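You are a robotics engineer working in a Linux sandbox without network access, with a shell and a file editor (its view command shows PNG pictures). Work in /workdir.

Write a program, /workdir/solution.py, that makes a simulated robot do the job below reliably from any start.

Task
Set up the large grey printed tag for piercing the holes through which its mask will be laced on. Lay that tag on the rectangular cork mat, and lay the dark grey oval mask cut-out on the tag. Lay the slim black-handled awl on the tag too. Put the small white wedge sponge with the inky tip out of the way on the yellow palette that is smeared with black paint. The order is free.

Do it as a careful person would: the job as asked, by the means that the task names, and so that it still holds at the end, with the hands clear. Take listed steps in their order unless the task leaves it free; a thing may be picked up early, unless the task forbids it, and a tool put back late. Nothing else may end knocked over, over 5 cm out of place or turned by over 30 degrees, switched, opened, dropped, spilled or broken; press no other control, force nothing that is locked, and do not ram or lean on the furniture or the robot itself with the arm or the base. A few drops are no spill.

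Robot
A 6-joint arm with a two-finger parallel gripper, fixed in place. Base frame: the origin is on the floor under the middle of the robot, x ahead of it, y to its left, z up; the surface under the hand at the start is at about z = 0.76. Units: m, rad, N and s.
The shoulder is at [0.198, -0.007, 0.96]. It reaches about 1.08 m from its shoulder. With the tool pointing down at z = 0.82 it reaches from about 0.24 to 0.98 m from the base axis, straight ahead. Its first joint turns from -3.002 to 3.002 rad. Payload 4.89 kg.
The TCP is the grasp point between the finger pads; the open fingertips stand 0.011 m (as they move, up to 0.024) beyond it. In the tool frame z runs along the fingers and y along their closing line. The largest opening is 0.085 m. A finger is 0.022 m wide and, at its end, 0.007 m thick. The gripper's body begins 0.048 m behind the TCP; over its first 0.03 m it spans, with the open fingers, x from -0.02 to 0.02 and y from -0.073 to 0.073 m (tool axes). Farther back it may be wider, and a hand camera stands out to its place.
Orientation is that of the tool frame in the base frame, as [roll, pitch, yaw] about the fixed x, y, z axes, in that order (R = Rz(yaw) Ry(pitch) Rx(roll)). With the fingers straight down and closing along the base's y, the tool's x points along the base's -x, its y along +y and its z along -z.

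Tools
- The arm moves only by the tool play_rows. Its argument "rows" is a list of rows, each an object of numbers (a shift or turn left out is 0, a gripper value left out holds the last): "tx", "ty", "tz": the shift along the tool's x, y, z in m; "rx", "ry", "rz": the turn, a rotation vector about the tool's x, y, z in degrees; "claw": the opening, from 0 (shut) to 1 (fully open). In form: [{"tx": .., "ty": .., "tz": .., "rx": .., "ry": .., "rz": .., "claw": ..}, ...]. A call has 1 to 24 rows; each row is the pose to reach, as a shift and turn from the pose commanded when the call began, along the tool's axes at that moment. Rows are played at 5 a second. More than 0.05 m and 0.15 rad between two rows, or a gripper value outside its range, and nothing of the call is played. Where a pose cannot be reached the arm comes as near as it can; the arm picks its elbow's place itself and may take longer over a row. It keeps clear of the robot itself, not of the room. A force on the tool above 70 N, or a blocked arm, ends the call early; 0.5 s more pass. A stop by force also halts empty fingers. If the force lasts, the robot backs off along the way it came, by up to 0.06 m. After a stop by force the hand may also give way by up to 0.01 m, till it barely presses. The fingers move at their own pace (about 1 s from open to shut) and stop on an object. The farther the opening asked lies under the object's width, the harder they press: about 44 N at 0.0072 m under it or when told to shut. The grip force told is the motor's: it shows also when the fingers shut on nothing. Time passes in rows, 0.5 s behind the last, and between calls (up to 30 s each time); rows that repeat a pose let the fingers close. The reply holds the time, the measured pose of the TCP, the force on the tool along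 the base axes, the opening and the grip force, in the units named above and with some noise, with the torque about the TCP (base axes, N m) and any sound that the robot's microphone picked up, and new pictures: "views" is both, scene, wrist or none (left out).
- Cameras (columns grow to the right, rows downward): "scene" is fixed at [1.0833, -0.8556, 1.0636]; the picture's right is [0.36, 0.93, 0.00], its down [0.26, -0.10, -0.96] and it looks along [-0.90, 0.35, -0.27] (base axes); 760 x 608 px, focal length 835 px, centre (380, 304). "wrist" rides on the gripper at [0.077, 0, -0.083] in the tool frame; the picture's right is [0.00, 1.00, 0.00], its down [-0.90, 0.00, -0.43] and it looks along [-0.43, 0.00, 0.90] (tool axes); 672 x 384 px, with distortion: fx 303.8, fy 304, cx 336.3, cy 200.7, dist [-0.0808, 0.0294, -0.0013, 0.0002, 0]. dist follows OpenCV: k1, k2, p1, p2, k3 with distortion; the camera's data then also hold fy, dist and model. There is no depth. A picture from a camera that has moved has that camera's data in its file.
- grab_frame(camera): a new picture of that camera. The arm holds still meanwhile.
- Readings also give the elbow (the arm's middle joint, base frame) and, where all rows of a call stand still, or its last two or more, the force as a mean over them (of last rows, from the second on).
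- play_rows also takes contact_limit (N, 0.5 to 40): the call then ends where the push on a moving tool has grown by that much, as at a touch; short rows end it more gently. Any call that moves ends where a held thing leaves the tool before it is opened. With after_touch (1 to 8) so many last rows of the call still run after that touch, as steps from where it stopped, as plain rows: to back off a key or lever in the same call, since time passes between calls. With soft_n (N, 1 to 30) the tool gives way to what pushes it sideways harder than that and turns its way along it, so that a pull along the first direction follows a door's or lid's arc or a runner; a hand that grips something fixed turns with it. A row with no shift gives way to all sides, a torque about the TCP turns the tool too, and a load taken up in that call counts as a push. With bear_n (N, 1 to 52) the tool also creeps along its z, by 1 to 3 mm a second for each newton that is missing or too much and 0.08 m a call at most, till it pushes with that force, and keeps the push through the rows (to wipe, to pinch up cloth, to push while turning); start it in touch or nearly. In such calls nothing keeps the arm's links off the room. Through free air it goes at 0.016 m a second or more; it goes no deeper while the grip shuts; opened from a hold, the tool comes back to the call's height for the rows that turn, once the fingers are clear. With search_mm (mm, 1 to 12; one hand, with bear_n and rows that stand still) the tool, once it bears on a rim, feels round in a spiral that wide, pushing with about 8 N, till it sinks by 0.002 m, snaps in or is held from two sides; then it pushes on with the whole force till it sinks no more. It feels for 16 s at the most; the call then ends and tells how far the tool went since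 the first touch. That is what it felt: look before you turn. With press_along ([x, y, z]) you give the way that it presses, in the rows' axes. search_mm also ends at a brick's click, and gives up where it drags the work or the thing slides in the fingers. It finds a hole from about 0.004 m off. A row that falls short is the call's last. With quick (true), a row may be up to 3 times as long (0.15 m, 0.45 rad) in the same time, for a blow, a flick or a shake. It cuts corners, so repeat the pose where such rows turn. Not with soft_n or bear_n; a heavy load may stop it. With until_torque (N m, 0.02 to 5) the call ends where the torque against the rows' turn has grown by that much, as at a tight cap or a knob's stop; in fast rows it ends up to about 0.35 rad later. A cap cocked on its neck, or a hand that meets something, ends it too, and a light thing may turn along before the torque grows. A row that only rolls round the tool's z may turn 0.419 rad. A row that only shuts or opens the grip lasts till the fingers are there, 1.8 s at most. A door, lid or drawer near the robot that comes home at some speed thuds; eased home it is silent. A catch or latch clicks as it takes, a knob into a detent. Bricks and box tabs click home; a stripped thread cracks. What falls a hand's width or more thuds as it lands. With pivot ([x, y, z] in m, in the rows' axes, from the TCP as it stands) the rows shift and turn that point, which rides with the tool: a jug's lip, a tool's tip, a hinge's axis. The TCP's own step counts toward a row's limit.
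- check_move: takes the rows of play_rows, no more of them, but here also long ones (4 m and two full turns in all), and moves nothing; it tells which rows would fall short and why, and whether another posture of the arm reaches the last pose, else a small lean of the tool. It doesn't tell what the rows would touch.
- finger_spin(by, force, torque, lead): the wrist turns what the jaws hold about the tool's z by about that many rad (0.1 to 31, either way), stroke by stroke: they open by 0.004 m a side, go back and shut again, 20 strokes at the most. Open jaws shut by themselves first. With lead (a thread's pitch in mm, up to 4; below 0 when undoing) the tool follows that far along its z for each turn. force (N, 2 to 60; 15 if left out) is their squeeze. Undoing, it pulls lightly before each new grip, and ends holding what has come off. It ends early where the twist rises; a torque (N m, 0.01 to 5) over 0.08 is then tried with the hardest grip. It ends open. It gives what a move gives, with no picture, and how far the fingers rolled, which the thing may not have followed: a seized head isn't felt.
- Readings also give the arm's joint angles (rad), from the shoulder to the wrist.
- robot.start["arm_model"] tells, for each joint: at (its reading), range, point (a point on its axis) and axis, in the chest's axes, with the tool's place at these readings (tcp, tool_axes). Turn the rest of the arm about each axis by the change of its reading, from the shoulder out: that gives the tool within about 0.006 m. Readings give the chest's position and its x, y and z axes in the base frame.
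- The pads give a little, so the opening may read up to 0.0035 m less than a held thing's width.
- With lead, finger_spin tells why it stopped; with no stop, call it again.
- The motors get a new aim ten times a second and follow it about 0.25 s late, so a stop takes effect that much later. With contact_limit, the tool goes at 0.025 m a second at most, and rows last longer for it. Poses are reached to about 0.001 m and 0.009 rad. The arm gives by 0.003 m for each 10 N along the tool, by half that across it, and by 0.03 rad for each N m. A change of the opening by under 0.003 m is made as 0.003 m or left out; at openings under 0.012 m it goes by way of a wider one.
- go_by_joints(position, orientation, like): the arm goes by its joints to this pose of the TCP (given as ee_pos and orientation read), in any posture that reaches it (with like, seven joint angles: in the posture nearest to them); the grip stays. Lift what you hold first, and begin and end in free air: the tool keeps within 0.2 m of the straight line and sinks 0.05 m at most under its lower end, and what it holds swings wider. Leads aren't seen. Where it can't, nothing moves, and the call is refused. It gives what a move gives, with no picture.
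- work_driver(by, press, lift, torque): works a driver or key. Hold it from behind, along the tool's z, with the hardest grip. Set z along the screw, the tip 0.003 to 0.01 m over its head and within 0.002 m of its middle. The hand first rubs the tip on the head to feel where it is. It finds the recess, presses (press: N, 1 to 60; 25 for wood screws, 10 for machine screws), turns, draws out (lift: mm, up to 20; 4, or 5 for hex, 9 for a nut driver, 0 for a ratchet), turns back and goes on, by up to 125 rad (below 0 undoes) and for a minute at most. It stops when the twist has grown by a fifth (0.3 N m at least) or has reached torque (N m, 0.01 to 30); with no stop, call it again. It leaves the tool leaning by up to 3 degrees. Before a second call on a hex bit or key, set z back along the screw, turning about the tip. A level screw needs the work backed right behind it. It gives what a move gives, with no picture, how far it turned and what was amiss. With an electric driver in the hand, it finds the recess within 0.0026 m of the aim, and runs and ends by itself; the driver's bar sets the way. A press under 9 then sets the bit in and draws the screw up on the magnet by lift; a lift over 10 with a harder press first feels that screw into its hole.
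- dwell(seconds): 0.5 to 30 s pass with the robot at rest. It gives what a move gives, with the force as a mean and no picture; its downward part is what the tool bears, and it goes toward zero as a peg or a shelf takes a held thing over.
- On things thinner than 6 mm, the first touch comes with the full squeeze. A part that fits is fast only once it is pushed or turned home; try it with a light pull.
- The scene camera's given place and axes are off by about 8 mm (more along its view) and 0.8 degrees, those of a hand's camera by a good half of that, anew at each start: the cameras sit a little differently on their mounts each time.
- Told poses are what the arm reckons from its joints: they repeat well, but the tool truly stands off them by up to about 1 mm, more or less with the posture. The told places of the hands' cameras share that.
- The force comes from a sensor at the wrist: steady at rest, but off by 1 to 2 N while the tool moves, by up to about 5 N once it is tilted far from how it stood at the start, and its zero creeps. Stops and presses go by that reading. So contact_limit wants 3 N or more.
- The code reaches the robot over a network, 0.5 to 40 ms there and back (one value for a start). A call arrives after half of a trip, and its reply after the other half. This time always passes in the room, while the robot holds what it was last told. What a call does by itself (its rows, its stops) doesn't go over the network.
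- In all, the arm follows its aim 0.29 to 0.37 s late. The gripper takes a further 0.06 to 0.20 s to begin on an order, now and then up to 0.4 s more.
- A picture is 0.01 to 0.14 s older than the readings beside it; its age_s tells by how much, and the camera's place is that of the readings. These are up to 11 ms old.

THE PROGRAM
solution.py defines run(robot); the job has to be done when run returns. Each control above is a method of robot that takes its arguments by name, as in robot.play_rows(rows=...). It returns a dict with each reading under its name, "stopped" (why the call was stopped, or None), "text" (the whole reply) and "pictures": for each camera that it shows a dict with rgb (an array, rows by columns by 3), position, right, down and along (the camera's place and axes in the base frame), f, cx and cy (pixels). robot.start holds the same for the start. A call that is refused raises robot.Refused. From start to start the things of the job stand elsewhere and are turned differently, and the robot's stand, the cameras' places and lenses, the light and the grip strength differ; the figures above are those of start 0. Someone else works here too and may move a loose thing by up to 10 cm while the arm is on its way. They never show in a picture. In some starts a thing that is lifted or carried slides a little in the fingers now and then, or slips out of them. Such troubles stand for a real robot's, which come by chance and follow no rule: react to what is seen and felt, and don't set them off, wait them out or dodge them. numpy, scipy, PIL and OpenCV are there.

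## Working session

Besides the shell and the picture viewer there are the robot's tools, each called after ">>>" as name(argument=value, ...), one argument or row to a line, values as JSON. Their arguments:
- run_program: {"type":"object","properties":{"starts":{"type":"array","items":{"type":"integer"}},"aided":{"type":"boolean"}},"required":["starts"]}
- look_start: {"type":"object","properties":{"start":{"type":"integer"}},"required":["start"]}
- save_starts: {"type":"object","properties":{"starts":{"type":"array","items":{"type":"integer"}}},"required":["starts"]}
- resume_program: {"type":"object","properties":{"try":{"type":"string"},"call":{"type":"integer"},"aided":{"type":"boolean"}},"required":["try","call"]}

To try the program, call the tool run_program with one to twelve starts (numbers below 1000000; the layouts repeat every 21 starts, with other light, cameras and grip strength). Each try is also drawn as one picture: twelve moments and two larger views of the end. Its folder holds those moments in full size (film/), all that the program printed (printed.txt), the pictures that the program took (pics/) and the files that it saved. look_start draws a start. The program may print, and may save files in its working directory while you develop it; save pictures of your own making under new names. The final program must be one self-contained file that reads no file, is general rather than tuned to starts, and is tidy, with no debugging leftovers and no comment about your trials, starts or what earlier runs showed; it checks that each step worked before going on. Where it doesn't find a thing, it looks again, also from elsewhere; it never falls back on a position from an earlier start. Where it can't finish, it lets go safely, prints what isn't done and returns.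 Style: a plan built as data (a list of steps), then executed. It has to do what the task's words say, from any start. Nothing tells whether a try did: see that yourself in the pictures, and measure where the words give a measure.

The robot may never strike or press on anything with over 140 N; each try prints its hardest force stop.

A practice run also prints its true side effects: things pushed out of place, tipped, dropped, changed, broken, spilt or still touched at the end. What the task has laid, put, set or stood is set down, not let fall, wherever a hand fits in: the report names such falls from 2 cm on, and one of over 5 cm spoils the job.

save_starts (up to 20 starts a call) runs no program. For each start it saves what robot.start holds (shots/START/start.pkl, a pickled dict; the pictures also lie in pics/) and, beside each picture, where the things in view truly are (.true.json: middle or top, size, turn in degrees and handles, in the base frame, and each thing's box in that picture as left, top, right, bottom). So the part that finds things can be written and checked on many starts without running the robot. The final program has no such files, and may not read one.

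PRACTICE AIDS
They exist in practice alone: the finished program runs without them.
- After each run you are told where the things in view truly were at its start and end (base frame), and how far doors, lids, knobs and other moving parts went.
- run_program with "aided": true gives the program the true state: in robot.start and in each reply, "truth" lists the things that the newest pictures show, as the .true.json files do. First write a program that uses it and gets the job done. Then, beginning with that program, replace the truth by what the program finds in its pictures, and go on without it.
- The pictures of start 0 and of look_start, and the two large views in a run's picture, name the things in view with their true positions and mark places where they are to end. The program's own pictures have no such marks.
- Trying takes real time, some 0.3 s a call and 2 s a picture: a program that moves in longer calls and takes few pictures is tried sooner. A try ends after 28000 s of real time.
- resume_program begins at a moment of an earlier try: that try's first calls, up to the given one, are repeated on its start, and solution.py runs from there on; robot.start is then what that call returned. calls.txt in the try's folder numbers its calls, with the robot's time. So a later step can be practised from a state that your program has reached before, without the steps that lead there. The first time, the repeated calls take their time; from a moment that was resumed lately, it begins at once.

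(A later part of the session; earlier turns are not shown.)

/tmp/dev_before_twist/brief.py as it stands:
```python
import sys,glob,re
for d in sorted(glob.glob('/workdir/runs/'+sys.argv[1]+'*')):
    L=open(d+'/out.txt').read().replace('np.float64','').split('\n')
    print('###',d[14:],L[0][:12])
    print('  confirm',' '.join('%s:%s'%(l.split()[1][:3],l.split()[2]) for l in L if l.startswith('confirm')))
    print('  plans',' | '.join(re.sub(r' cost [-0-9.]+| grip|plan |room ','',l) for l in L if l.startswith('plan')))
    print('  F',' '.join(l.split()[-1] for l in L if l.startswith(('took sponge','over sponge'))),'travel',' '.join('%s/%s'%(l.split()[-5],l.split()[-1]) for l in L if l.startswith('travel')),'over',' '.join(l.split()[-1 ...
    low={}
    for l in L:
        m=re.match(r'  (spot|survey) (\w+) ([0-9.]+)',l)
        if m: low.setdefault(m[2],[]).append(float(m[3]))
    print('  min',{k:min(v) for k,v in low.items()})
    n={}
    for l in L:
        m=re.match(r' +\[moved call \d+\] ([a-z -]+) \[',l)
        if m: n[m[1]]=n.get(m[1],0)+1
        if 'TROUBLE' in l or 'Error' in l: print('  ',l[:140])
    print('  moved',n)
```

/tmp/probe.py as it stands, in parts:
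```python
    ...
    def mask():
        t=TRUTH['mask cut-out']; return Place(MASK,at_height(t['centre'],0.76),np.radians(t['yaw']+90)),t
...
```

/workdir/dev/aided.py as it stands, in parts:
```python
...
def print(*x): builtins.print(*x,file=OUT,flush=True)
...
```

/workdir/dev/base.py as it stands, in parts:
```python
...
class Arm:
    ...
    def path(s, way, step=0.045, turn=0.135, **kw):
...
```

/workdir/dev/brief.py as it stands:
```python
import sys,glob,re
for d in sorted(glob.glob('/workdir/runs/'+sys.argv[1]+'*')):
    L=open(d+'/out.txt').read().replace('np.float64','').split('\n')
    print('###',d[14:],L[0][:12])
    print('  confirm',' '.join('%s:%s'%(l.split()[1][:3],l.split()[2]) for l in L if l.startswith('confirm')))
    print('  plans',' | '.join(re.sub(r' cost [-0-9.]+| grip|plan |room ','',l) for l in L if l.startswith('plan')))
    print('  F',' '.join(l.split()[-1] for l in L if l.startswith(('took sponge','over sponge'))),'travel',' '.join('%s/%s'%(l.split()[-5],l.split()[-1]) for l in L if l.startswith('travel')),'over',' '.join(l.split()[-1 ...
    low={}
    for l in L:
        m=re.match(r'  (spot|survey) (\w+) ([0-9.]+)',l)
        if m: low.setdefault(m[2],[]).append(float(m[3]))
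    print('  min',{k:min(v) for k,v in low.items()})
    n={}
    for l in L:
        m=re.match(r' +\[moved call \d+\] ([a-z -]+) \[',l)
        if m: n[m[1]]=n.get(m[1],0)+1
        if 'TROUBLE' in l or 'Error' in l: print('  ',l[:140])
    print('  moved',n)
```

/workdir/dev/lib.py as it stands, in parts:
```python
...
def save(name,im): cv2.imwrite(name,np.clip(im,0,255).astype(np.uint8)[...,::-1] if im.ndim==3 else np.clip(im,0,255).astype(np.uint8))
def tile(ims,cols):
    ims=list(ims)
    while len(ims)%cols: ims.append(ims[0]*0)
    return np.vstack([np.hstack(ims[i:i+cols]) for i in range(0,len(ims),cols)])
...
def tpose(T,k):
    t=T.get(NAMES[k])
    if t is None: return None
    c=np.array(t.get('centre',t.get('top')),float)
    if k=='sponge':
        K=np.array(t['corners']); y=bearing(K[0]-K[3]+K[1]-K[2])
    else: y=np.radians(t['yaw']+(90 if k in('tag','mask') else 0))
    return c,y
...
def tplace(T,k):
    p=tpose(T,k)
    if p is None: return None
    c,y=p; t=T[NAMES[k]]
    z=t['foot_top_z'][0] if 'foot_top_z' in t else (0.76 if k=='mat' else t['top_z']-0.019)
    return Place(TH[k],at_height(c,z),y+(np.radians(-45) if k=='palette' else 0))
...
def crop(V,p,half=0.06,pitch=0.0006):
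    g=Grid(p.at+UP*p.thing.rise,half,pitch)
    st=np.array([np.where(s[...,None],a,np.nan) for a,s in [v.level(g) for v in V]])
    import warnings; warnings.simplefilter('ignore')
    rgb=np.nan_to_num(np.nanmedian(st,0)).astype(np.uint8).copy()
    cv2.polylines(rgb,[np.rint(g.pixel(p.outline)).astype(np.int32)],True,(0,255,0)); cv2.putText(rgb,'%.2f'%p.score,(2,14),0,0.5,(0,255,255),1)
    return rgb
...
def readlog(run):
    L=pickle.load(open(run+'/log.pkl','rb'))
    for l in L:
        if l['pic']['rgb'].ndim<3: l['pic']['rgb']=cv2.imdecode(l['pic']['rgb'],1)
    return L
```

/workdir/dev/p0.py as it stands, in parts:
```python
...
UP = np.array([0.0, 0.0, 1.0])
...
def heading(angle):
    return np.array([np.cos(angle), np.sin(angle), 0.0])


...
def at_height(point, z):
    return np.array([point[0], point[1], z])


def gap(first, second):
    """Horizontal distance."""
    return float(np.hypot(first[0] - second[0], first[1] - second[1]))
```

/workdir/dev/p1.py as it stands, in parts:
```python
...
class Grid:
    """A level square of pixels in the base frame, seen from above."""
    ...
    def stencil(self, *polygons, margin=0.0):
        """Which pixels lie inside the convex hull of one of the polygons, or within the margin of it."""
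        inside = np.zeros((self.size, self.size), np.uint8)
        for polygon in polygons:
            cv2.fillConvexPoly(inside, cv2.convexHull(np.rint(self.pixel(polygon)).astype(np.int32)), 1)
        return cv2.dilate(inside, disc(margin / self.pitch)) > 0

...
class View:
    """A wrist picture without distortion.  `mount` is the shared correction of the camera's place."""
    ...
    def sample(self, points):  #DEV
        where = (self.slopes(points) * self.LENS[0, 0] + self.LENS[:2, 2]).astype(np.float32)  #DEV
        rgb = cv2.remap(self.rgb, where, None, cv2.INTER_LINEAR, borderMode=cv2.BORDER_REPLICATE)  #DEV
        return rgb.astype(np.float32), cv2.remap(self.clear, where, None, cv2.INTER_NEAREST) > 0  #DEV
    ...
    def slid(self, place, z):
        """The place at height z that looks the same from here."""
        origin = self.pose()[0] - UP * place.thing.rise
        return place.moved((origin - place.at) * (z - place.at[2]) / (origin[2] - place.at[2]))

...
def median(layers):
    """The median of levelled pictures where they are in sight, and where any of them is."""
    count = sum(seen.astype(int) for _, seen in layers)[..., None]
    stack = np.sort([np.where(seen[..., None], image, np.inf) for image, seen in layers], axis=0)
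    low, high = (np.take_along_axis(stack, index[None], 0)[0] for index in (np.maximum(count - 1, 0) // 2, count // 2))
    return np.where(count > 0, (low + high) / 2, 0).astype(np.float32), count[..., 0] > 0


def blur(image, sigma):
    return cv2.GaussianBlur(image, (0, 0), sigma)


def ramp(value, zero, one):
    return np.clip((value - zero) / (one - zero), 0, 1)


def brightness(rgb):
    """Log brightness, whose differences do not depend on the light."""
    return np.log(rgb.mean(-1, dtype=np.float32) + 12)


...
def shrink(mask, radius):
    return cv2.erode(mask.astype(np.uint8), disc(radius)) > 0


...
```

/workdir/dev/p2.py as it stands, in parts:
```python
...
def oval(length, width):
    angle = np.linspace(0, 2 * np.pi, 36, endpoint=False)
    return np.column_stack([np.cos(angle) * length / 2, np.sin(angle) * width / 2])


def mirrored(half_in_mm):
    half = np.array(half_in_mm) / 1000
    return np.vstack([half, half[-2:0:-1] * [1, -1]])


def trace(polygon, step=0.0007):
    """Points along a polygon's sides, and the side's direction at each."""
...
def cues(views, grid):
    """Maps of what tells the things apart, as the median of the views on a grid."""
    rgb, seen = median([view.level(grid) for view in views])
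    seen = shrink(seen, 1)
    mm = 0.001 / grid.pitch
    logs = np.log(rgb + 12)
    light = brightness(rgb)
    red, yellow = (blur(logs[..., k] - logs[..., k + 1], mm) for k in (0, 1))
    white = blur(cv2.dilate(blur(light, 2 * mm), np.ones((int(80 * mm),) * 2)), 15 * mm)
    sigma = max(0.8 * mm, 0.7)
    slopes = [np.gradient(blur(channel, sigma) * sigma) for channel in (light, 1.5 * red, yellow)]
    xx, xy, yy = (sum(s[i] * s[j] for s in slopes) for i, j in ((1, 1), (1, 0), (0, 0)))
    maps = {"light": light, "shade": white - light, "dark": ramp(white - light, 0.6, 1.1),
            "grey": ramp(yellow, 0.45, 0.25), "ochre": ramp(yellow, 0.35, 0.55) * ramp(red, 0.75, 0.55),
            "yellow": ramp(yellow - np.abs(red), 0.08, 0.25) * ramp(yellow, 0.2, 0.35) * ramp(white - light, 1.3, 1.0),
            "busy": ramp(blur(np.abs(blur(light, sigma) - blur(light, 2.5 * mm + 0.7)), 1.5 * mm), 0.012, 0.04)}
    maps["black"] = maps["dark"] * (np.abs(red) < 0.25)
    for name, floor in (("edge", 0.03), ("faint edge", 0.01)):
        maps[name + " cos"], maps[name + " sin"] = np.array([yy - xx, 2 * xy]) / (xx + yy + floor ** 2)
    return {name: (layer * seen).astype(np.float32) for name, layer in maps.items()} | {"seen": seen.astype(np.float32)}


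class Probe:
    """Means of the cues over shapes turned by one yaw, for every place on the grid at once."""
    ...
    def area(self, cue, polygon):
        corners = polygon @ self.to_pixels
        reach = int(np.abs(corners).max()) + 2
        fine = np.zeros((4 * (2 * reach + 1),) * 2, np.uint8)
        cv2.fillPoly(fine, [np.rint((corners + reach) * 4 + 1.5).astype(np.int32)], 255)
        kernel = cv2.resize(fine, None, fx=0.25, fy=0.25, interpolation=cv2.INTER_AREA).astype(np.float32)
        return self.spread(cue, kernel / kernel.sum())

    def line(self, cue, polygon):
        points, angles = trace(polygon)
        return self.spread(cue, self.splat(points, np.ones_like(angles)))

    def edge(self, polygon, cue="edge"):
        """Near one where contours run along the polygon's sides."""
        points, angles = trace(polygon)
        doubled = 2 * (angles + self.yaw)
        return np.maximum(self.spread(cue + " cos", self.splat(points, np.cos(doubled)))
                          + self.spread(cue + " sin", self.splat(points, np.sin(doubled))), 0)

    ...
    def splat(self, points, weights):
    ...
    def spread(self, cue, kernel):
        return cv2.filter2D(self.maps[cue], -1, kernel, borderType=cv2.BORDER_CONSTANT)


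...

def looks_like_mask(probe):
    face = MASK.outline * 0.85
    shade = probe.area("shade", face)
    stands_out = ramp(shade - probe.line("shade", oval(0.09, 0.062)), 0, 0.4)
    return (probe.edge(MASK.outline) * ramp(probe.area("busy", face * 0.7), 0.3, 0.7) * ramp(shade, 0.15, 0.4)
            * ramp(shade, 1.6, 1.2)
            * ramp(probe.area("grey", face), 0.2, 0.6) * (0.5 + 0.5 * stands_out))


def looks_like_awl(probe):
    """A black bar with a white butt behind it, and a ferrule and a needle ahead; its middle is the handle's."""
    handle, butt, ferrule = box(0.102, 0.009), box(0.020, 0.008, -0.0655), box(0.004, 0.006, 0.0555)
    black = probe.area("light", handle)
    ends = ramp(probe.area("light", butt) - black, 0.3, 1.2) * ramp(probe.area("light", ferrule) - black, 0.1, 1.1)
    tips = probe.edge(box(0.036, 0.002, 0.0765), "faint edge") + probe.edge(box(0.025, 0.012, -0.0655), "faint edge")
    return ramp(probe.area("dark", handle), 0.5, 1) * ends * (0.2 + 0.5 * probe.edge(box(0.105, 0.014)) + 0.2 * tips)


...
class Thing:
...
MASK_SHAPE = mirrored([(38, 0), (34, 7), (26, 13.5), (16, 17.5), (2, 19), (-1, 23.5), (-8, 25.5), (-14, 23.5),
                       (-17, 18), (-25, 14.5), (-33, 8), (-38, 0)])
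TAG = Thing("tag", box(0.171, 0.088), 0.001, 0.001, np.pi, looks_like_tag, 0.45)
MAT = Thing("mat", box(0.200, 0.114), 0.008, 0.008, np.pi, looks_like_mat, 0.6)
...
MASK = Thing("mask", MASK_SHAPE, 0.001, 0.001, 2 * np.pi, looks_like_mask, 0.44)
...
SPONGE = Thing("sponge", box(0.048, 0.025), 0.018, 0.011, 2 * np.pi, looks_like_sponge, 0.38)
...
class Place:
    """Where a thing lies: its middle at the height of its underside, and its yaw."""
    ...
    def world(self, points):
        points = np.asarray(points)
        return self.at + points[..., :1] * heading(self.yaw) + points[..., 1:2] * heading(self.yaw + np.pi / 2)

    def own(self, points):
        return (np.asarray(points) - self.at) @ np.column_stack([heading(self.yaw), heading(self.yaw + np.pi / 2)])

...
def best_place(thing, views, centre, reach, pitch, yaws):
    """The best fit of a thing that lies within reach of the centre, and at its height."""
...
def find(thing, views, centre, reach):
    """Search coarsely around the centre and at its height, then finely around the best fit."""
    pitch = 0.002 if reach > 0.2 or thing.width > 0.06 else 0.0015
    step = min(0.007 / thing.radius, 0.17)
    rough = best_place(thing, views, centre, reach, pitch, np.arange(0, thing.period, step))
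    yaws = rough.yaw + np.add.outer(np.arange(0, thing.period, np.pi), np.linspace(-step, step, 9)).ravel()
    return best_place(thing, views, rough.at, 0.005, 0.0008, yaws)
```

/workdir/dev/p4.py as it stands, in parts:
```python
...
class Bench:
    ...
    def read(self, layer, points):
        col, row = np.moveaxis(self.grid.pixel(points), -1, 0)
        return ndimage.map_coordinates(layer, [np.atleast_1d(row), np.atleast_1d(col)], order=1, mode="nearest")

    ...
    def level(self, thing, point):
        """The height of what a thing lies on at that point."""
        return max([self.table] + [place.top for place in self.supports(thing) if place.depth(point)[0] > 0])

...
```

```bash
cd /workdir; python3 dev/brief.py 031 | cut -c1-260
```

```text
### 031_start138 table 0.7599
  confirm spo:0.95 pal:0.94 tag:0.95 tag:0.97 tag:0.8 mat:0.77 mas:0.84 tag:0.89 awl:0.66 tag:0.71
  plans sponge 0.0140 | tag 0.0140 bite 223 -0.049 -1 lay -45 | mask 0.0112 bite 317 0 1 lay -121 | awl 0.0140
  F 0.8 1.4 travel 0.04/0.014 0.00/0.021 0.00/0.023 0.04/0.029 over -0.0211 -0.0057 -0.0154 -0.0098 -0.0207 -0.0043 -0.016 -0.0098
  min {'mat': 0.8, 'palette': 0.48, 'tag': 0.75, 'mask': 0.47, 'awl': 0.65, 'sponge': 0.59}
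  moved {'wedge sponge': 2, 'printed tag': 4, 'mask cut-out': 2, 'thread spool': 1, 'awl': 2}
### 031_start139 table 0.7601
  confirm spo:0.97 pal:0.81 tag:0.96 tag:0.96 tag:0.8 mat:0.81 mas:0.88 tag:0.89 awl:0.87 tag:0.73
  plans sponge 0.0128 | tag 0.0140 bite 223 -0.049 -1 lay -45 | mask 0.0122 bite 317 0 1 lay 31 | awl 0.0140
  F 0.8 1.2 travel 0.04/0.010 0.00/0.025 0.00/0.022 0.00/0.028 over -0.013 -0.0093 -0.0199 -0.0079 -0.0131 -0.0081 -0.02 -0.0079
  min {'mat': 0.85, 'palette': 0.59, 'tag': 0.75, 'mask': 0.42, 'awl': 0.59, 'sponge': 0.55}
  moved {'wedge sponge': 2, 'printed tag': 4, 'mask cut-out': 2, 'awl': 2}
### 031_start140 table 0.7601
  confirm spo:0.95 pal:0.86 awl:0.84 tag:0.97 tag:0.8 mat:0.85 mas:0.9 tag:0.87 awl:0.89 tag:0.75
  plans sponge 0.0137 | awl 0.0140 | tag 0.0140 bite 225 -0.049 -1 lay -45 | mask 0.0124 bite 317 0 1 lay -120 | awl 0.0140
  F 1.8 1.3 travel 0.10/0.012 0.00/0.025 0.00/0.025 0.00/0.020 0.00/0.022 over -0.0218 -0.0055 -0.0136 -0.0119 -0.0218 -0.007 -0.0145 -0.0119
  min {'mat': 0.81, 'palette': 0.53, 'tag': 0.77, 'mask': 0.49, 'awl': 0.6, 'sponge': 0.63}
  moved {'printed tag': 4, 'wedge sponge': 2, 'awl': 3, 'mask cut-out': 2}
### 031_start141 table 0.7594
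  confirm spo:0.37 spo:0.36 pal:0.41 tag:0.95 tag:0.95 tag:0.84 mat:0.69 mas:0.86 tag:0.88 awl:0.81 tag:0.74
  plans sponge 0.0140 | sponge 0.0140 | tag 0.0140 bite 223 -0.049 -1 lay -45 | mask 0.0137 bite 317 0 1 lay -104 | awl 0.0140
  F 1.7 1.5 travel 0.00/0.017 0.00/0.025 0.00/0.023 0.00/0.024 over -0.0126 -0.0085 -0.0126 -0.0094 -0.0125 -0.0087 -0.0127 -0.0094
  min {'mat': 0.81, 'palette': 0.42, 'tag': 0.74, 'mask': 0.45, 'awl': 0.57, 'sponge': 0.53}
   TROUBLE the sponge has been moved
  moved {'wedge sponge': 2, 'printed tag': 4, 'mask cut-out': 2, 'awl': 2}
### 031_start142 table 0.7599
  confirm spo:0.96 pal:0.83 tag:0.95 tag:0.97 tag:0.78 mat:0.77 mas:0.87 tag:0.9 awl:0.9 tag:0.72
  plans sponge 0.0140 | tag 0.0140 bite 223 -0.049 -1 lay -45 | mask 0.0122 bite 317 0 1 lay 28 | awl 0.0140
  F 1.2 1.2 travel 0.04/0.011 0.00/0.025 0.00/0.023 0.00/0.020 over -0.0193 -0.0039 -0.0198 -0.0069 -0.0209 -0.0028 -0.0198 -0.0069
  min {'mat': 0.74, 'palette': 0.57, 'tag': 0.78, 'mask': 0.45, 'awl': 0.64, 'sponge': 0.54}
  moved {'wedge sponge': 2, 'printed tag': 4, 'mask cut-out': 2, 'thread spool': 1, 'awl': 2}
### 031_start143 table 0.7601
  confirm spo:0.45 pal:0.49 tag:0.96 tag:0.97 tag:0.8 mat:0.68 mas:0.89 tag:0.9 awl:0.88 tag:0.68
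  plans sponge 0.0010 | tag 0.0140 bite 223 -0.049 -1 lay -45 | mask 0.0124 bite 317 0 1 lay -119 | awl 0.0140
  F 1.6 1.1 travel 0.04/0.008 0.00/0.025 0.00/0.022 0.04/0.026 over -0.0239 -0.0099 -0.0155 -0.0115 -0.024 -0.0093 -0.0141 -0.0115
  min {'mat': 0.82, 'palette': 0.54, 'tag': 0.74, 'mask': 0.51, 'awl': 0.65, 'sponge': 0.59}
  moved {'wedge sponge': 2, 'printed tag': 4, 'mask cut-out': 2, 'awl': 2}
### 031_start144 table 0.7602
  confirm spo:0.35 spo:0.42 pal:0.46 tag:0.97 tag:0.97 tag:0.81 mat:0.73 mas:0.83 tag:0.91 awl:0.89 tag:0.71
  plans sponge 0.0139 | sponge 0.0139 | tag 0.0140 bite 223 -0.049 -1 lay -45 | mask 0.0129 bite 317 0 1 lay 31 | awl 0.0140
  F 1.1 1.2 travel 0.04/0.014 0.00/0.025 0.00/0.023 0.04/0.023 over -0.0226 -0.0107 -0.0184 -0.0104 -0.0211 -0.0104 -0.0179 -0.0104
  min {'mat': 0.82, 'palette': 0.47, 'tag': 0.75, 'mask': 0.41, 'awl': 0.44, 'sponge': 0.51}
   TROUBLE the sponge has been moved
  moved {'wedge sponge': 2, 'printed tag': 4, 'mask cut-out': 2, 'awl': 2}
### 031_start145 table 0.7602
  confirm spo:0.96 pal:0.94 tag:0.97 tag:0.95 tag:0.83 mat:0.77 mas:0.83 tag:0.89 awl:0.71 awl:0.86 tag:0.73
  plans sponge 0.0134 | tag 0.0140 bite 223 -0.049 -1 lay -45 | mask 0.0117 bite 317 0 1 lay 27 | awl 0.0140 | awl 0.0140
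  F 1.6 1.0 travel 0.04/0.007 0.00/0.025 0.00/0.024 0.04/0.028 0.00/0.014 over -0.0204 -0.0007 -0.0154 -0.0105 -0.0204 -0.0028 -0.0154 -0.0105
  min {'mat': 0.75, 'palette': 0.57, 'tag': 0.75, 'mask': 0.51, 'awl': 0.64, 'sponge': 0.6}
   TROUBLE stopped in row 13: the held thing left the tool; the commanded pose is now the measured one
  moved {'wedge sponge': 2, 'printed tag': 4, 'mask cut-out': 2, 'awl': 3}
```

```bash
cd /workdir; grep -h "mask 0\.\|mask 1\." runs/031_*/out.txt | cut -c1-90 | awk '{printf "%s %s | ", $1,$3} END {print ""}'; for s in 141 143; do sed -n 1,32p runs/031_start$s/out.txt | cut -c1-150; done; grep -B8 -A22 "TROUBLE" runs/031_start145/out.txt | cut -c1-150
```

```text
survey 0.61 | spot 0.62 | confirm 0.84 | took 0.0008 | over 0.0008 | spot 0.50 | spot 0.47 | survey 0.62 | spot 0.62 | confirm 0.88 | took 0.0008 | over 0.0008 | spot 0.46 | spot 0.42 | survey 0.59 | spot 0.62 | confirm 0.9 | took 0.0008 | over 0.0008 | spot 0.50 | spot 0.49 | survey 0.61 | spot 0.63 | confirm 0.86 | took 0.0008 | over 0.0008 | spot 0.49 | spot 0.45 | survey 0.61 | spot 0.62 | confirm 0.87 | took 0.0007 | over 0.0007 | spot 0.47 | spot 0.45 | survey 0.59 | spot 0.63 | confirm 0.89 | took 0.0008 | over 0.0008 | spot 0.53 | spot 0.59 | spot 0.51 | survey 0.62 | spot 0.61 | confirm 0.83 | took 0.0008 | over 0.0008 | spot 0.44 | spot 0.41 | survey 0.62 | spot 0.63 | confirm 0.83 | took 0.0007 | over 0.0007 | spot 0.54 | spot 0.51 | 
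table 0.7594 [-0.0031 -0.0019 -0.0042 -0.0045  0.0013  0.0015]
  survey mat 0.93 [ 0.7361 -0.6858  0.7594] 45 err 0mm
  survey palette 0.42 [ 0.3753 -0.8298  0.7594] 178 err 5mm
  survey tag 0.87 [ 0.4913 -0.5878  0.7594] 133 err 0mm
  survey mask 0.61 [ 0.4974 -0.7375  0.8014] -43 err 3mm
  survey awl 0.82 [ 0.2005 -0.605   0.7594] -157 err 11mm
  survey sponge 0.53 [ 0.2925 -0.6562  0.7594] -14 err 9mm
== lay the sponge on the palette  t=73.2
  pic 18
  spot palette 0.73 [ 0.3725 -0.8306  0.7594] 2 err 2mm
  pic 19
  spot sponge 0.76 [ 0.2955 -0.6569  0.7594] -14 err 6mm
plan sponge room 0.0140 cost 0.0087 grip cost 0.0048
  pic 20
confirm sponge 0.37
TROUBLE the sponge has been moved
  pic 21
  spot palette 0.74 [ 0.3729 -0.8306  0.7594] 2 err 2mm
  pic 22
  spot sponge 0.76 [ 0.2955 -0.6569  0.7594] -14 err 6mm
plan sponge room 0.0140 cost 0.0087 grip cost 0.0048
  pic 23
confirm sponge 0.36
took sponge 0.0143 1.7
travel [ 0.385 -0.821  0.822] lift 0.00 aside 0.08 room 0.017
over sponge 0.0143 1.5
     [moved call 62] wedge sponge [ 0.301 -0.659  0.767] -> [ 0.375 -0.825  0.799] None None
  pic 24
confirm palette 0.41
touch dz -0.0004 [-0.1, 0.7, 1.7]
     [moved call 69] wedge sponge [ 0.375 -0.825  0.799] -> [ 0.375 -0.818  0.775] None None
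  pic 25
table 0.7601 [ 0.0011  0.0001  0.0011  0.0061  0.0065 -0.0055]
  survey mat 0.92 [ 0.6642 -0.6143  0.7601] 45 err 1mm
  survey palette 0.54 [ 0.3026 -0.7591  0.7601] 180 err 3mm
  survey tag 0.87 [ 0.4194 -0.5171  0.7601] 133 err 1mm
  survey mask 0.59 [ 0.4254 -0.6669  0.8021] -43 err 2mm
  survey awl 0.85 [ 0.2118 -0.5187  0.7601] 136 err 10mm
  survey sponge 0.59 [ 0.2262 -0.5879  0.7601] -17 err 4mm
== lay the sponge on the palette  t=67.8
  pic 18
  spot palette 0.73 [ 0.3014 -0.7607  0.7601] 0 err 1mm
  pic 19
  spot sponge 0.78 [ 0.2247 -0.5864  0.7601] -14 err 6mm
plan sponge room 0.0010 cost 0.0024 grip cost 0.0024
  pic 20
confirm sponge 0.45
took sponge 0.0164 1.6
travel [ 0.3   -0.752  0.822] lift 0.04 aside 0.12 room 0.008
over sponge 0.0164 1.1
     [moved call 55] wedge sponge [ 0.23  -0.588  0.767] -> [ 0.294 -0.751  0.799] None None
  pic 21
confirm palette 0.49
touch dz 0.0005 [-0.6, -0.9, -0.3]
     [moved call 62] wedge sponge [ 0.294 -0.751  0.799] -> [ 0.294 -0.752  0.775] None None
  pic 22
  spot palette 0.74 [ 0.3014 -0.7607  0.7601] 0 err 1mm
  spot sponge 0.75 [ 0.3027 -0.7531  0.7691] 178 err 9mm
overhang sponge -0.0239
== lay the tag on the mat  t=141.1
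  pic 23
  spot mat 0.86 [ 0.665  -0.6151  0.7601] 45 err 0mm
  pic 24
  spot tag 0.86 [ 0.4194 -0.5171  0.7601] 133 err 1mm
  pic 39
  spot awl 0.73 [ 0.2323 -0.4794  0.7602] 124 err 10mm
plan awl room 0.0140 cost 0.0060 grip cost 0.0000
  pic 40
confirm awl 0.71
took awl 0.0137 28.3
travel [ 0.646 -0.602  0.82 ] lift 0.04 aside 0.00 room 0.028
  STOP call 139 stopped in row 13: the held thing left the tool; the commanded pose is now the measured one
TROUBLE stopped in row 13: the held thing left the tool; the commanded pose is now the measured one
     [moved call 143] awl [ 0.226 -0.472  0.767] -> [ 0.457 -0.533  0.767] 82.0 80
  pic 41
  spot tag 0.76 [ 0.6656 -0.6238  0.7682] 43 err 0mm
  pic 42
  spot awl 0.78 [ 0.455  -0.5432  0.7602] 81 err 10mm
plan awl room 0.0140 cost 0.0060 grip cost 0.0000
  pic 43
confirm awl 0.86
took awl 0.0137 28.0
travel [ 0.645 -0.602  0.82 ] lift 0.00 aside 0.00 room 0.014
over awl 0.0137 27.8
     [moved call 156] awl [ 0.457 -0.533  0.767] -> [ 0.653 -0.594  0.801] 43.0 82
  pic 44
confirm tag 0.73
touch dz 0.0006 [-0.6, -0.4, 0.9]
     [moved call 163] awl [ 0.653 -0.594  0.801] -> [ 0.653 -0.595  0.776] 43.0 81
  pic 45
  spot tag 0.75 [ 0.6664 -0.6238  0.7682] 43 err 1mm
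  spot awl 0.64 [ 0.6468 -0.6025  0.7692] 43 err 10mm
overhang awl -0.0105
== lay the sponge on the palette  t=425.3
  pic 46
```

```bash
cd /workdir; cat > /tmp/a.py <<'EOF'
exec(open('/workdir/dev/lib.py').read())
ims=[]
for run,c,idx in (('031_start141',[0.2955,-0.6569,0.7594],(19,20)),('031_start143',[0.2247,-0.5864,0.76],(19,20)),('031_start144',[0.26,-0.551,0.76],(19,20)),('031_start138',[0.2247,-0.5864,0.76],(19,20))):
    L=readlog('/workdir/runs/'+run); m=L[-1]['mount']
    V=[View(l['pic'],m,l['opening']) for l in L]
    p=Place(SPONGE,np.array(c),np.radians(-14))
    for i in idx: ims.append(crop(V[i:i+1],p,0.06,0.0004)); print(run,i,np.round(V[i].told_at-p.at,3))
save('/tmp/a.png',tile(ims,4))
EOF
python3 /tmp/a.py
```

```text
031_start141 19 [-0.003 -0.     0.266]
031_start141 20 [-0.105  0.028  0.144]
031_start143 19 [ 0.002 -0.001  0.265]
031_start143 20 [-0.089  0.022  0.165]
031_start144 19 [-0.003  0.     0.264]
031_start144 20 [-0.085  0.038  0.165]
031_start138 19 [-0.002  0.001  0.266]
031_start138 20 [ 0.032 -0.009  0.207]
```

View /tmp/a.png

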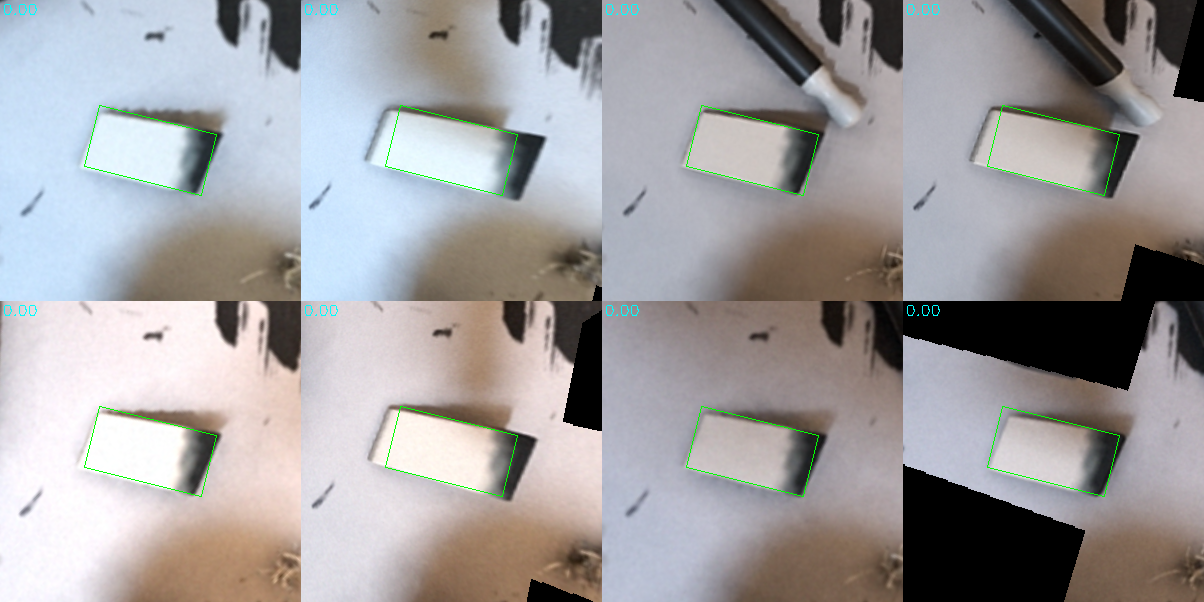

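```bash
cd /workdir; cp -r dev /tmp/dev_bak1; cat > /tmp/m.py <<'EOF'
exec(open('/workdir/dev/lib.py').read())
_c=cues
S1,S2=float(sys.argv[1]),float(sys.argv[2]); STEP=float(sys.argv[3])
def cues(views,grid):
    m=_c(views,grid); mm=0.001/grid.pitch
    rgb,seen=median([v.level(grid) for v in views]); light=brightness(rgb)
    m['print']=((blur(light,S1*mm)-blur(light,S2*mm))*shrink(seen,1)).astype(np.float32); m['print power']=m['print']**2
    return m
def portrait(place,views):
    grid=Grid(place.at+UP*place.thing.rise,place.thing.radius+0.01,0.001)
    inside=grid.stencil(place.world(oval(0.068,0.034)))
    vals=cues(views,grid)['print'].T[inside.T]
    return place.own(grid.points(inside)),vals-vals.mean()
def match(self,portrait):
    points,values=portrait
    pattern,cover=(self.splat(points,w) for w in (values,np.ones_like(values)))
    return self.spread('print',pattern)/np.sqrt((self.spread('print power',cover)+1e-4)*(pattern**2/(cover+1e-9)).sum())
def find2(T,views,centre,reach):
    pitch = 0.002 if reach > 0.2 else 0.0015
    rough = best_place(T, views, centre, reach, pitch, np.arange(0, T.period, STEP))
    yaws = rough.yaw + np.add.outer(np.arange(0, T.period, np.pi), np.linspace(-STEP, STEP, 9)).ravel()
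    return rough.score,best_place(T, views, rough.at, 0.005, 0.0008, yaws)
import dataclasses
L9=readlog('/workdir/runs/029_start137'); V9=[View(l['pic'],L9[-1]['mount'],l['opening']) for l in L9[:18]]
for run in sorted(glob.glob('/workdir/runs/031_*'))[::int(sys.argv[4])]:
    L=readlog(run); V=[View(l['pic'],L[-1]['mount'],l['opening']) for l in L]
    O=open(run+'/out.txt').read().split('\n')
    ln=[l for l in O if 'survey mask' in l][0]; at=np.array(ln.split('[')[1].split(']')[0].split(),float); yaw=np.radians(float(ln.split(']')[1].split()[0]))
    P=portrait(Place(MASK,at,yaw),V[:18]); T=dataclasses.replace(MASK,judge=lambda probe:match(probe,P))
    out=[]; pic=0; t=time.time()
    for l in O:
        if l.startswith('  pic'): pic=int(l.split()[1])
        if 'spot mask' in l:
            a=np.array(l.split('[')[1].split(']')[0].split(),float)
            EXCL=None; r,p=find2(T,V[pic:pic+1],a,0.13); EXCL=a; r2,q=find2(T,V[pic:pic+1],a,0.13); EXCL=None
            out.append('%.2f>%.2f(%.0fmm)/%.2f>%.2f'%(r,p.score,1000*gap(p.at,a),r2,q.score))
    c=np.array([0.4,-0.58,0.76])
    EXCL=at; r,q=find2(T,V[:18],c,0.46); EXCL=None
    e=np.array([0.214,-0.523,0.76]); r9,p9=find2(T,V9,c,0.46); EXCL=e; rq,q9=find2(T,V9,c,0.46); EXCL=None
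    print(run[-3:],' '.join(out),'| false %.2f>%.2f | edge %.2f>%.2f (%.0fmm)/%.2f>%.2f'%(r,q.score,r9,p9.score,1000*gap(p9.at,e),rq,q9.score),'%.0fs'%(time.time()-t),flush=True)
EOF
python3 /tmp/m.py 0.8 3 0.08 2 & python3 /tmp/m.py 1.2 4 0.08 2 > /tmp/m2.txt; wait; cat /tmp/m2.txt
```

```text
138 0.93>0.95(0mm)/0.29>0.29 0.83>0.92(2mm)/0.32>0.31 0.16>0.15(128mm)/0.16>0.15 | false 0.33>0.31 | edge 0.85>0.96 (2mm)/0.37>0.38 14s
140 0.92>0.95(0mm)/0.30>0.31 0.89>0.94(1mm)/0.29>0.29 0.15>0.15(130mm)/0.15>0.15 | false 0.31>0.30 | edge 0.85>0.96 (2mm)/0.35>0.36 18s
142 0.84>0.95(2mm)/0.28>0.28 0.86>0.90(4mm)/0.29>0.29 0.15>0.14(129mm)/0.15>0.14 | false 0.30>0.27 | edge 0.72>0.96 (3mm)/0.35>0.32 15s
144 0.85>0.94(1mm)/0.28>0.29 0.80>0.93(3mm)/0.28>0.28 0.14>0.14(131mm)/0.14>0.14 | false 0.31>0.32 | edge 0.81>0.93 (2mm)/0.37>0.35 16s
138 0.94>0.95(0mm)/0.36>0.34 0.86>0.92(2mm)/0.37>0.36 0.17>0.16(128mm)/0.17>0.16 | false 0.41>0.39 | edge 0.86>0.93 (2mm)/0.46>0.45 14s
140 0.94>0.95(0mm)/0.38>0.37 0.90>0.94(1mm)/0.37>0.36 0.16>0.16(131mm)/0.16>0.16 | false 0.40>0.39 | edge 0.86>0.93 (2mm)/0.44>0.42 16s
142 0.88>0.94(2mm)/0.36>0.34 0.87>0.90(4mm)/0.37>0.35 0.17>0.17(128mm)/0.17>0.17 | false 0.40>0.36 | edge 0.79>0.94 (3mm)/0.43>0.41 18s
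144 0.88>0.94(1mm)/0.36>0.35 0.85>0.92(3mm)/0.37>0.35 0.15>0.16(131mm)/0.15>0.16 | false 0.42>0.39 | edge 0.84>0.90 (2mm)/0.45>0.44 19s
```

```bash
cd /workdir; cat > /tmp/m3.py <<'EOF'
import sys; sys.argv=['',0.8,3,0.08,1]
exec(open('/tmp/m.py').read().split('import dataclasses')[0])
import dataclasses
def judge(probe):
    face=MASK.outline*0.85
    bold=np.sqrt(np.maximum(probe.area('print power',face*0.8),0))
    return probe.edge(MASK.outline)*ramp(bold,0.06,0.14)*ramp(probe.area('grey',face),0.2,0.6)*ramp(probe.area('shade',face),0.15,0.4)
T=dataclasses.replace(MASK,judge=judge)
def bold(p,V):
    g=Grid(p.at+UP*0.001,0.05,0.0008); return np.sqrt(Probe(cues(V,g),g.pitch,p.yaw).area('print power',MASK.outline*0.68)[g.size//2,g.size//2])
ims=[]
for run in sorted(glob.glob('/workdir/runs/031_*')):
    L=readlog(run); V=[View(l['pic'],L[-1]['mount'],l['opening']) for l in L]
    O=open(run+'/out.txt').read().split('\n')
    ln=[l for l in O if 'survey mask' in l][0]; at=np.array(ln.split('[')[1].split(']')[0].split(),float); yaw=np.radians(float(ln.split(']')[1].split()[0]))
    p=find(T,V[:18],at,0.03); EXCL=at; q=find(T,V[:18],np.array([0.4,-0.58,0.76]),0.46); EXCL=None
    ro=at_height(at+[-0.35,-0.01,0],0.775); r=find(T,V[:18],ro,0.04)
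    print(run[-3:],'true %.2f bold %.3f | false %.2f bold %.3f %s| roller %.2f bold %.3f'%(p.score,bold(p,V[:18]),q.score,bold(q,V[:18]),np.round(q.at-at,2),r.score,bold(r,V[:18])),flush=True)
    ims+= [crop(V[:18],x,0.05,0.0005) for x in (p,q,r)]
save('/tmp/a.png',tile(ims,6))
EOF
python3 /tmp/m3.py
```

```text
138 true 0.51 bold 0.127 | false 0.39 bold 0.177 [ 0.1   0.37 -0.04]| roller 0.36 bold 0.140
139 true 0.54 bold 0.130 | false 0.39 bold 0.171 [ 0.1   0.37 -0.04]| roller 0.19 bold 0.110
140 true 0.57 bold 0.138 | false 0.38 bold 0.148 [ 0.2   0.3  -0.04]| roller 0.30 bold 0.139
141 true 0.53 bold 0.129 | false 0.39 bold 0.163 [ 0.1   0.37 -0.04]| roller 0.28 bold 0.132
142 true 0.61 bold 0.159 | false 0.37 bold 0.193 [ 0.11  0.36 -0.04]| roller 0.27 bold 0.135
143 true 0.58 bold 0.153 | false 0.37 bold 0.201 [ 0.11  0.36 -0.04]| roller 0.34 bold 0.165
144 true 0.62 bold 0.146 | false 0.35 bold 0.176 [ 0.11  0.36 -0.04]| roller 0.31 bold 0.147
145 true 0.62 bold 0.161 | false 0.36 bold 0.204 [ 0.11  0.36 -0.04]| roller 0.34 bold 0.160
```

View /tmp/a.png

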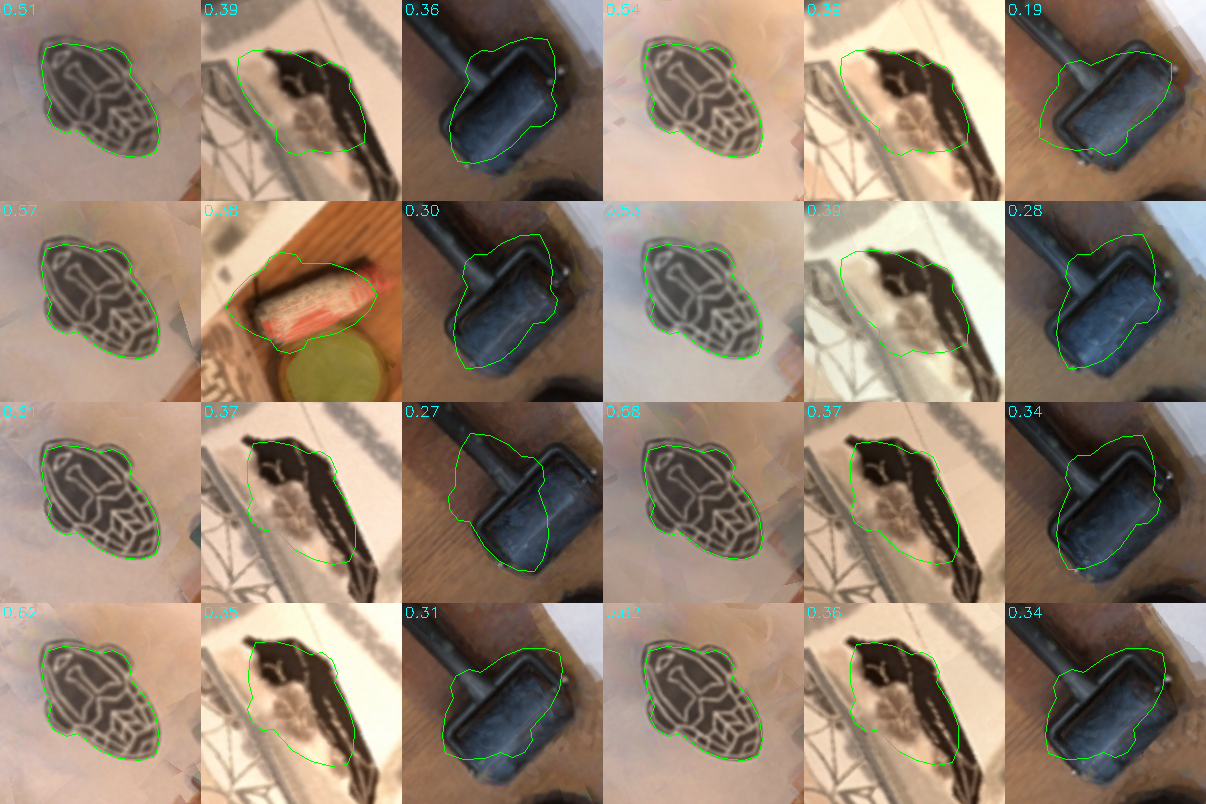

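```bash
cd /workdir; cat > /tmp/m4.py <<'EOF'
exec(open('/workdir/dev/lib.py').read())
ims=[]
for run in sorted(glob.glob('/workdir/runs/031_*')):
    L=readlog(run)
    for i,l in enumerate(L[18:],18):
        T={t['name']:t for t in l['truth']}; t=T.get('mask cut-out')
        if t and t['centre'][2]>0.8 and t['tilt']==0:
            v=View(l['pic'],L[-1]['mount'],l['opening']); c,y=tpose(T,'mask'); c=at_height(c,t['foot_top_z'][1])
            if gap(v.told_at,c)<0.05:
                u,w=np.meshgrid(np.arange(-0.045,0.045,0.0001),np.arange(0.03,-0.03,-0.0001))
                r,s=v.sample(c+u[...,None]*heading(y)+w[...,None]*heading(y+np.pi/2)); 
                if s.all(): ims.append(brightness(r)); print(run,i,t)
ref=ims[0]; acc=[]
for im in ims:
    W=np.eye(2,3,dtype=np.float32); cv2.findTransformECC(ref,im,W,cv2.MOTION_EUCLIDEAN); print(np.round(W[:,2]/10,1),end=' ')
    acc.append((cv2.warpAffine(im,W,(900,600),flags=cv2.WARP_INVERSE_MAP|cv2.INTER_LINEAR,borderMode=cv2.BORDER_REPLICATE),W))
m=np.mean([a for a,_ in acc],0); W=np.mean([w for _,w in acc],0); m=cv2.warpAffine(m,W,(900,600),borderMode=cv2.BORDER_REPLICATE)
np.save('/tmp/mask.npy',m)
m=m+1.5*(m-blur(m,12)); g=np.clip((m-m.min())/np.ptp(m)*255,0,255).astype(np.uint8); g=cv2.resize(np.dstack([g]*3),None,fx=1.4,fy=1.4)
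for x in range(-40,41,5):
    cv2.putText(g,str(x),(int((x+45)*14)-8,14),0,0.45,(255,0,0),1)
    for y in range(-25,26,5): cv2.circle(g,(int((x+45)*14),int((30-y)*14)),2,(255,0,0),-1); cv2.putText(g,str(y),(2,int((30-y)*14)+4),0,0.45,(255,0,0),1)
cv2.polylines(g,[np.rint((MASK_SHAPE*[1000,-1000]+[45,30])*14).astype(np.int32)],True,(0,255,0))
save('/tmp/a.png',g)
EOF
python3 /tmp/m4.py | tail -3
```

```text
/workdir/runs/031_start144 37 {'name': 'mask cut-out', 'centre': [0.46, -0.629, 0.804], 'size': [0.051, 0.076, 0.001], 'yaw': -135.0, 'tilt': 0, 'foot_top_z': [0.803, 0.804]}
/workdir/runs/031_start145 34 {'name': 'mask cut-out', 'centre': [0.424, -0.665, 0.804], 'size': [0.051, 0.076, 0.001], 'yaw': -135.0, 'tilt': 0, 'foot_top_z': [0.803, 0.804]}
[ 0. -0.] [-0.   1.1] [-0.2  1.3] [0.1 1.4] [-0.7  1.2] [-0.1  1.2] [-0.8  1.7] [-0.4  0.7] 
```

View /tmp/a.png

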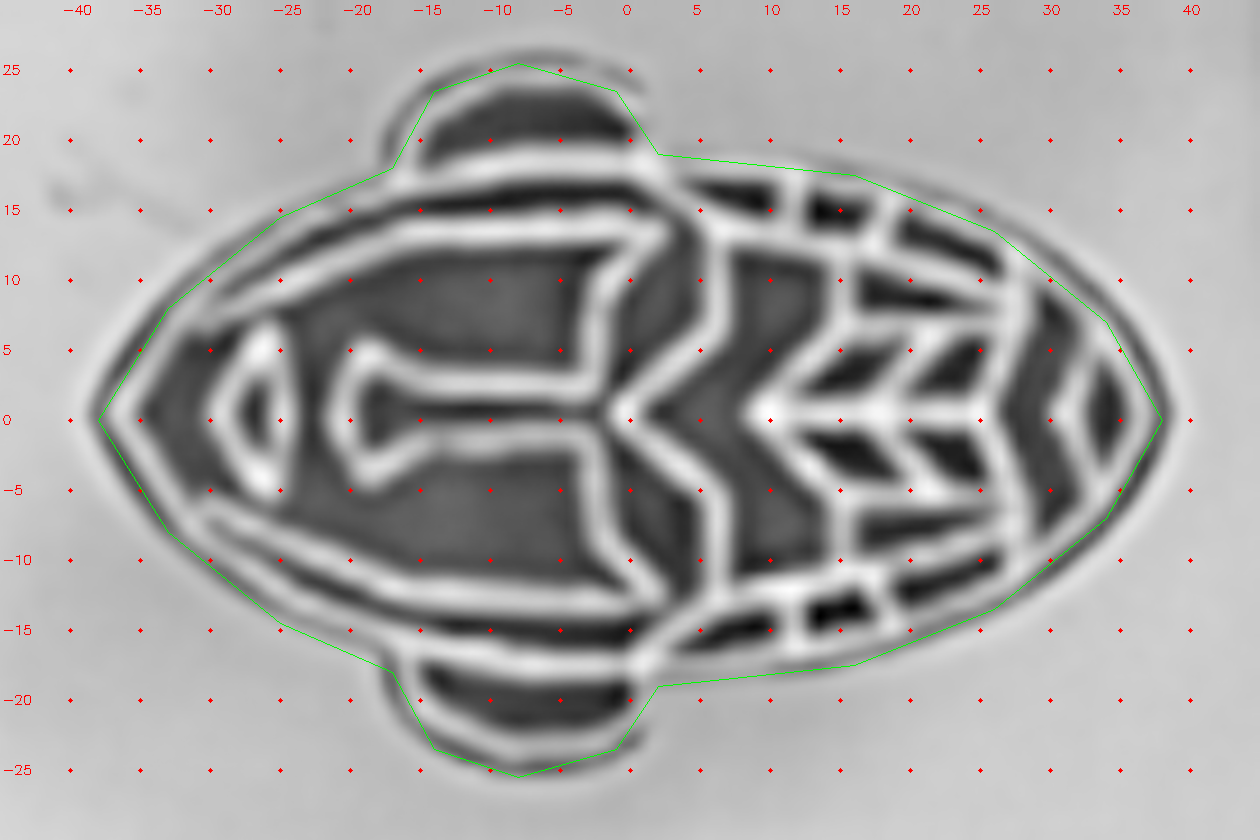

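```bash
cd /workdir; cat > /tmp/e.py <<'EOF'
import sys; sys.path.insert(0,'/workdir/dev')
from ed import sub
import os; os.chdir('/workdir/dev')
s=open('p2.py').read()
a=s.index('def looks_like_mask'); b=s.index('def looks_like_awl')
s=s[:a]+'''def looks_like_mask(probe):
    """The white lines of its print, in relation to all the fine detail there."""
    face = oval(0.068, 0.034)
    lines = probe.line("fine", *MASK_PRINT) - probe.area("fine", face)
    return ramp(lines / np.sqrt(probe.area("fine power", face) + 0.001), 0.2, 1.1)


'''+s[b:]
s=s.replace('''    def line(self, cue, polygon):
        points, angles = trace(polygon)
        return self.spread(cue, self.splat(points, np.ones_like(angles)))
''','''    def line(self, cue, *polygons):
        points = np.vstack([trace(polygon)[0] for polygon in polygons])
        return self.spread(cue, self.splat(points, np.ones(len(points))))
''')
s=s.replace('''    maps["black"] =''','''    maps["fine"] = blur(light, 0.8 * mm) - blur(light, 3 * mm)
    maps["fine power"] = maps["fine"] ** 2
    maps["black"] =''')
s=s.replace('''TAG = Thing(''','''MASK_PRINT = [mirrored(half) for half in (
    [(-36.5, 0), (-30.5, 7), (-16, 12.5), (2, 13.3), (-2.3, 8.5), (-2.7, 2), (-15, 2), (-18.5, 4.3), (-20.5, 0)],
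    [(-0.5, 0), (6, 6), (6.3, 13.3), (27.5, 8), (25, 0)],
    [(9.5, 0), (15, 6), (22, 6.3), (17.5, 0)],
    [(-29.5, 0), (-26, 5.3), (-24.7, 0)])]
TAG = Thing(''')
s=s.replace("step = min(0.007 / thing.radius, 0.17)","step = 0.08 if thing is MASK else min(0.007 / thing.radius, 0.17)")
open('p2.py','w').write(s)
EOF
cat dev/ed.py; python3 /tmp/e.py; cat > /tmp/m5.py <<'EOF'
exec(open('/workdir/dev/lib.py').read())
def rough(V,c,reach,pitch): return best_place(MASK,V,c,reach,pitch,np.arange(0,2*np.pi,0.08)).score
L9=readlog('/workdir/runs/029_start137'); V9=[View(l['pic'],L9[-1]['mount'],l['opening']) for l in L9[:18]]
c=np.array([0.4,-0.58,0.76])
k=int(sys.argv[1])
if k==0:
    e=np.array([0.214,-0.523,0.76]); p=find(MASK,V9,c,0.46); print('edge %.2f > %.2f %.0fmm'%(rough(V9,e,0.02,0.002),p.score,1000*gap(p.at,e)))
for run in sorted(glob.glob('/workdir/runs/031_*'))[k::2]:
    L=readlog(run); V=[View(l['pic'],L[-1]['mount'],l['opening']) for l in L]
    O=open(run+'/out.txt').read().split('\n'); out=[]; pic=0
    tr=[t for l in L[:18] for t in l['truth'] if t['name']=='mask cut-out'][0]; at=at_height(tr['centre'],0.803)
    for dz in (0,-0.003,0.003,-0.006):
        p=find(MASK,V[:18],at+UP*dz,0.03); out.append('%.2f(%.0f)'%(p.score,1000*gap(p.at,at)))
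    EXCL=at; q=find(MASK,V[:18],c,0.46); out.append('false %.2f'%q.score); r=find(MASK,V[:18],at_height(at+[-0.35,-0.01,0],0.775),0.04); out.append('roller %.2f |'%r.score); EXCL=None
    n=0
    for l in O:
        if l.startswith('  pic'): pic=int(l.split()[1])
        if 'spot mask' in l and n<2:
            n+=1; a=np.array(l.split('[')[1].split(']')[0].split(),float); tr=np.array([t for t in L[pic]['truth'] if t['name']=='mask cut-out'][0]['centre'])
            p=find(MASK,V[pic:pic+1],a,0.13); r=rough(V[pic:pic+1],a,0.01,0.0015); EXCL=a; q=find(MASK,V[pic:pic+1],a,0.13); EXCL=None
            out.append('%.2f>%.2f(%.1fmm)/%.2f'%(r,p.score,1000*gap(p.at,tr),q.score))
            if n==1:
                t=V[pic].slid(p,0.76); out.append('[at table level %.2f]'%find(MASK,V[pic:pic+1],t.at,0.03).score)
    print(run[-3:],' '.join(out),flush=True)
EOF
python3 /tmp/m5.py 0 & python3 /tmp/m5.py 1 > /tmp/m2.txt; wait; cat /tmp/m2.txt
```

```text
def sub(p,a,b,c=None):
    """replace a by b, or the stretch from a up to (not including) b by c"""
    p='/workdir/dev/'+p; s=open(p).read()
    assert s.count(a)==1,(s.count(a),a)
    if c is None: s=s.replace(a,b)
    else:
        i=s.index(a); j=s.index(b,i) if b else len(s); s=s[:i]+c+s[j:]
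    open(p,'w').write(s)
edge 0.74 > 1.00 0mm
138 0.85(2) 0.75(2) 0.36(3) 0.31(1) false 0.19 roller 0.13 | 0.58>0.96(1.6mm)/0.37 [at table level 0.13] 0.79>0.94(2.2mm)/0.34
140 0.94(1) 0.62(1) 0.51(1) 0.39(7) false 0.20 roller 0.14 | 0.59>1.00(0.3mm)/0.37 [at table level 0.16] 0.70>0.90(0.4mm)/0.35
142 0.95(1) 0.84(0) 0.40(3) 0.22(4) false 0.23 roller 0.11 | 0.67>1.00(1.1mm)/0.37 [at table level 0.16] 0.61>0.91(0.9mm)/0.31
144 0.96(1) 0.69(1) 0.64(1) 0.28(5) false 0.18 roller 0.13 | 0.64>0.99(0.4mm)/0.34 [at table level 0.15] 0.60>0.91(0.5mm)/0.38
139 0.92(0) 0.61(1) 0.58(1) 0.20(0) false 0.23 roller 0.12 | 0.60>0.95(0.8mm)/0.43 [at table level 0.15] 0.58>0.89(1.3mm)/0.32
141 0.90(1) 0.78(1) 0.42(2) 0.30(2) false 0.23 roller 0.12 | 0.64>0.97(0.6mm)/0.34 [at table level 0.15] 0.74>0.93(0.6mm)/0.36
143 0.97(1) 0.69(1) 0.56(1) 0.31(5) false 0.21 roller 0.19 | 0.62>1.00(0.3mm)/0.36 [at table level 0.17] 0.59>0.99(0.7mm)/0.29
145 0.98(1) 0.81(1) 0.53(2) 0.31(4) false 0.19 roller 0.12 | 0.61>1.00(1.3mm)/0.33 [at table level 0.16] 0.68>0.93(0.7mm)/0.31
```

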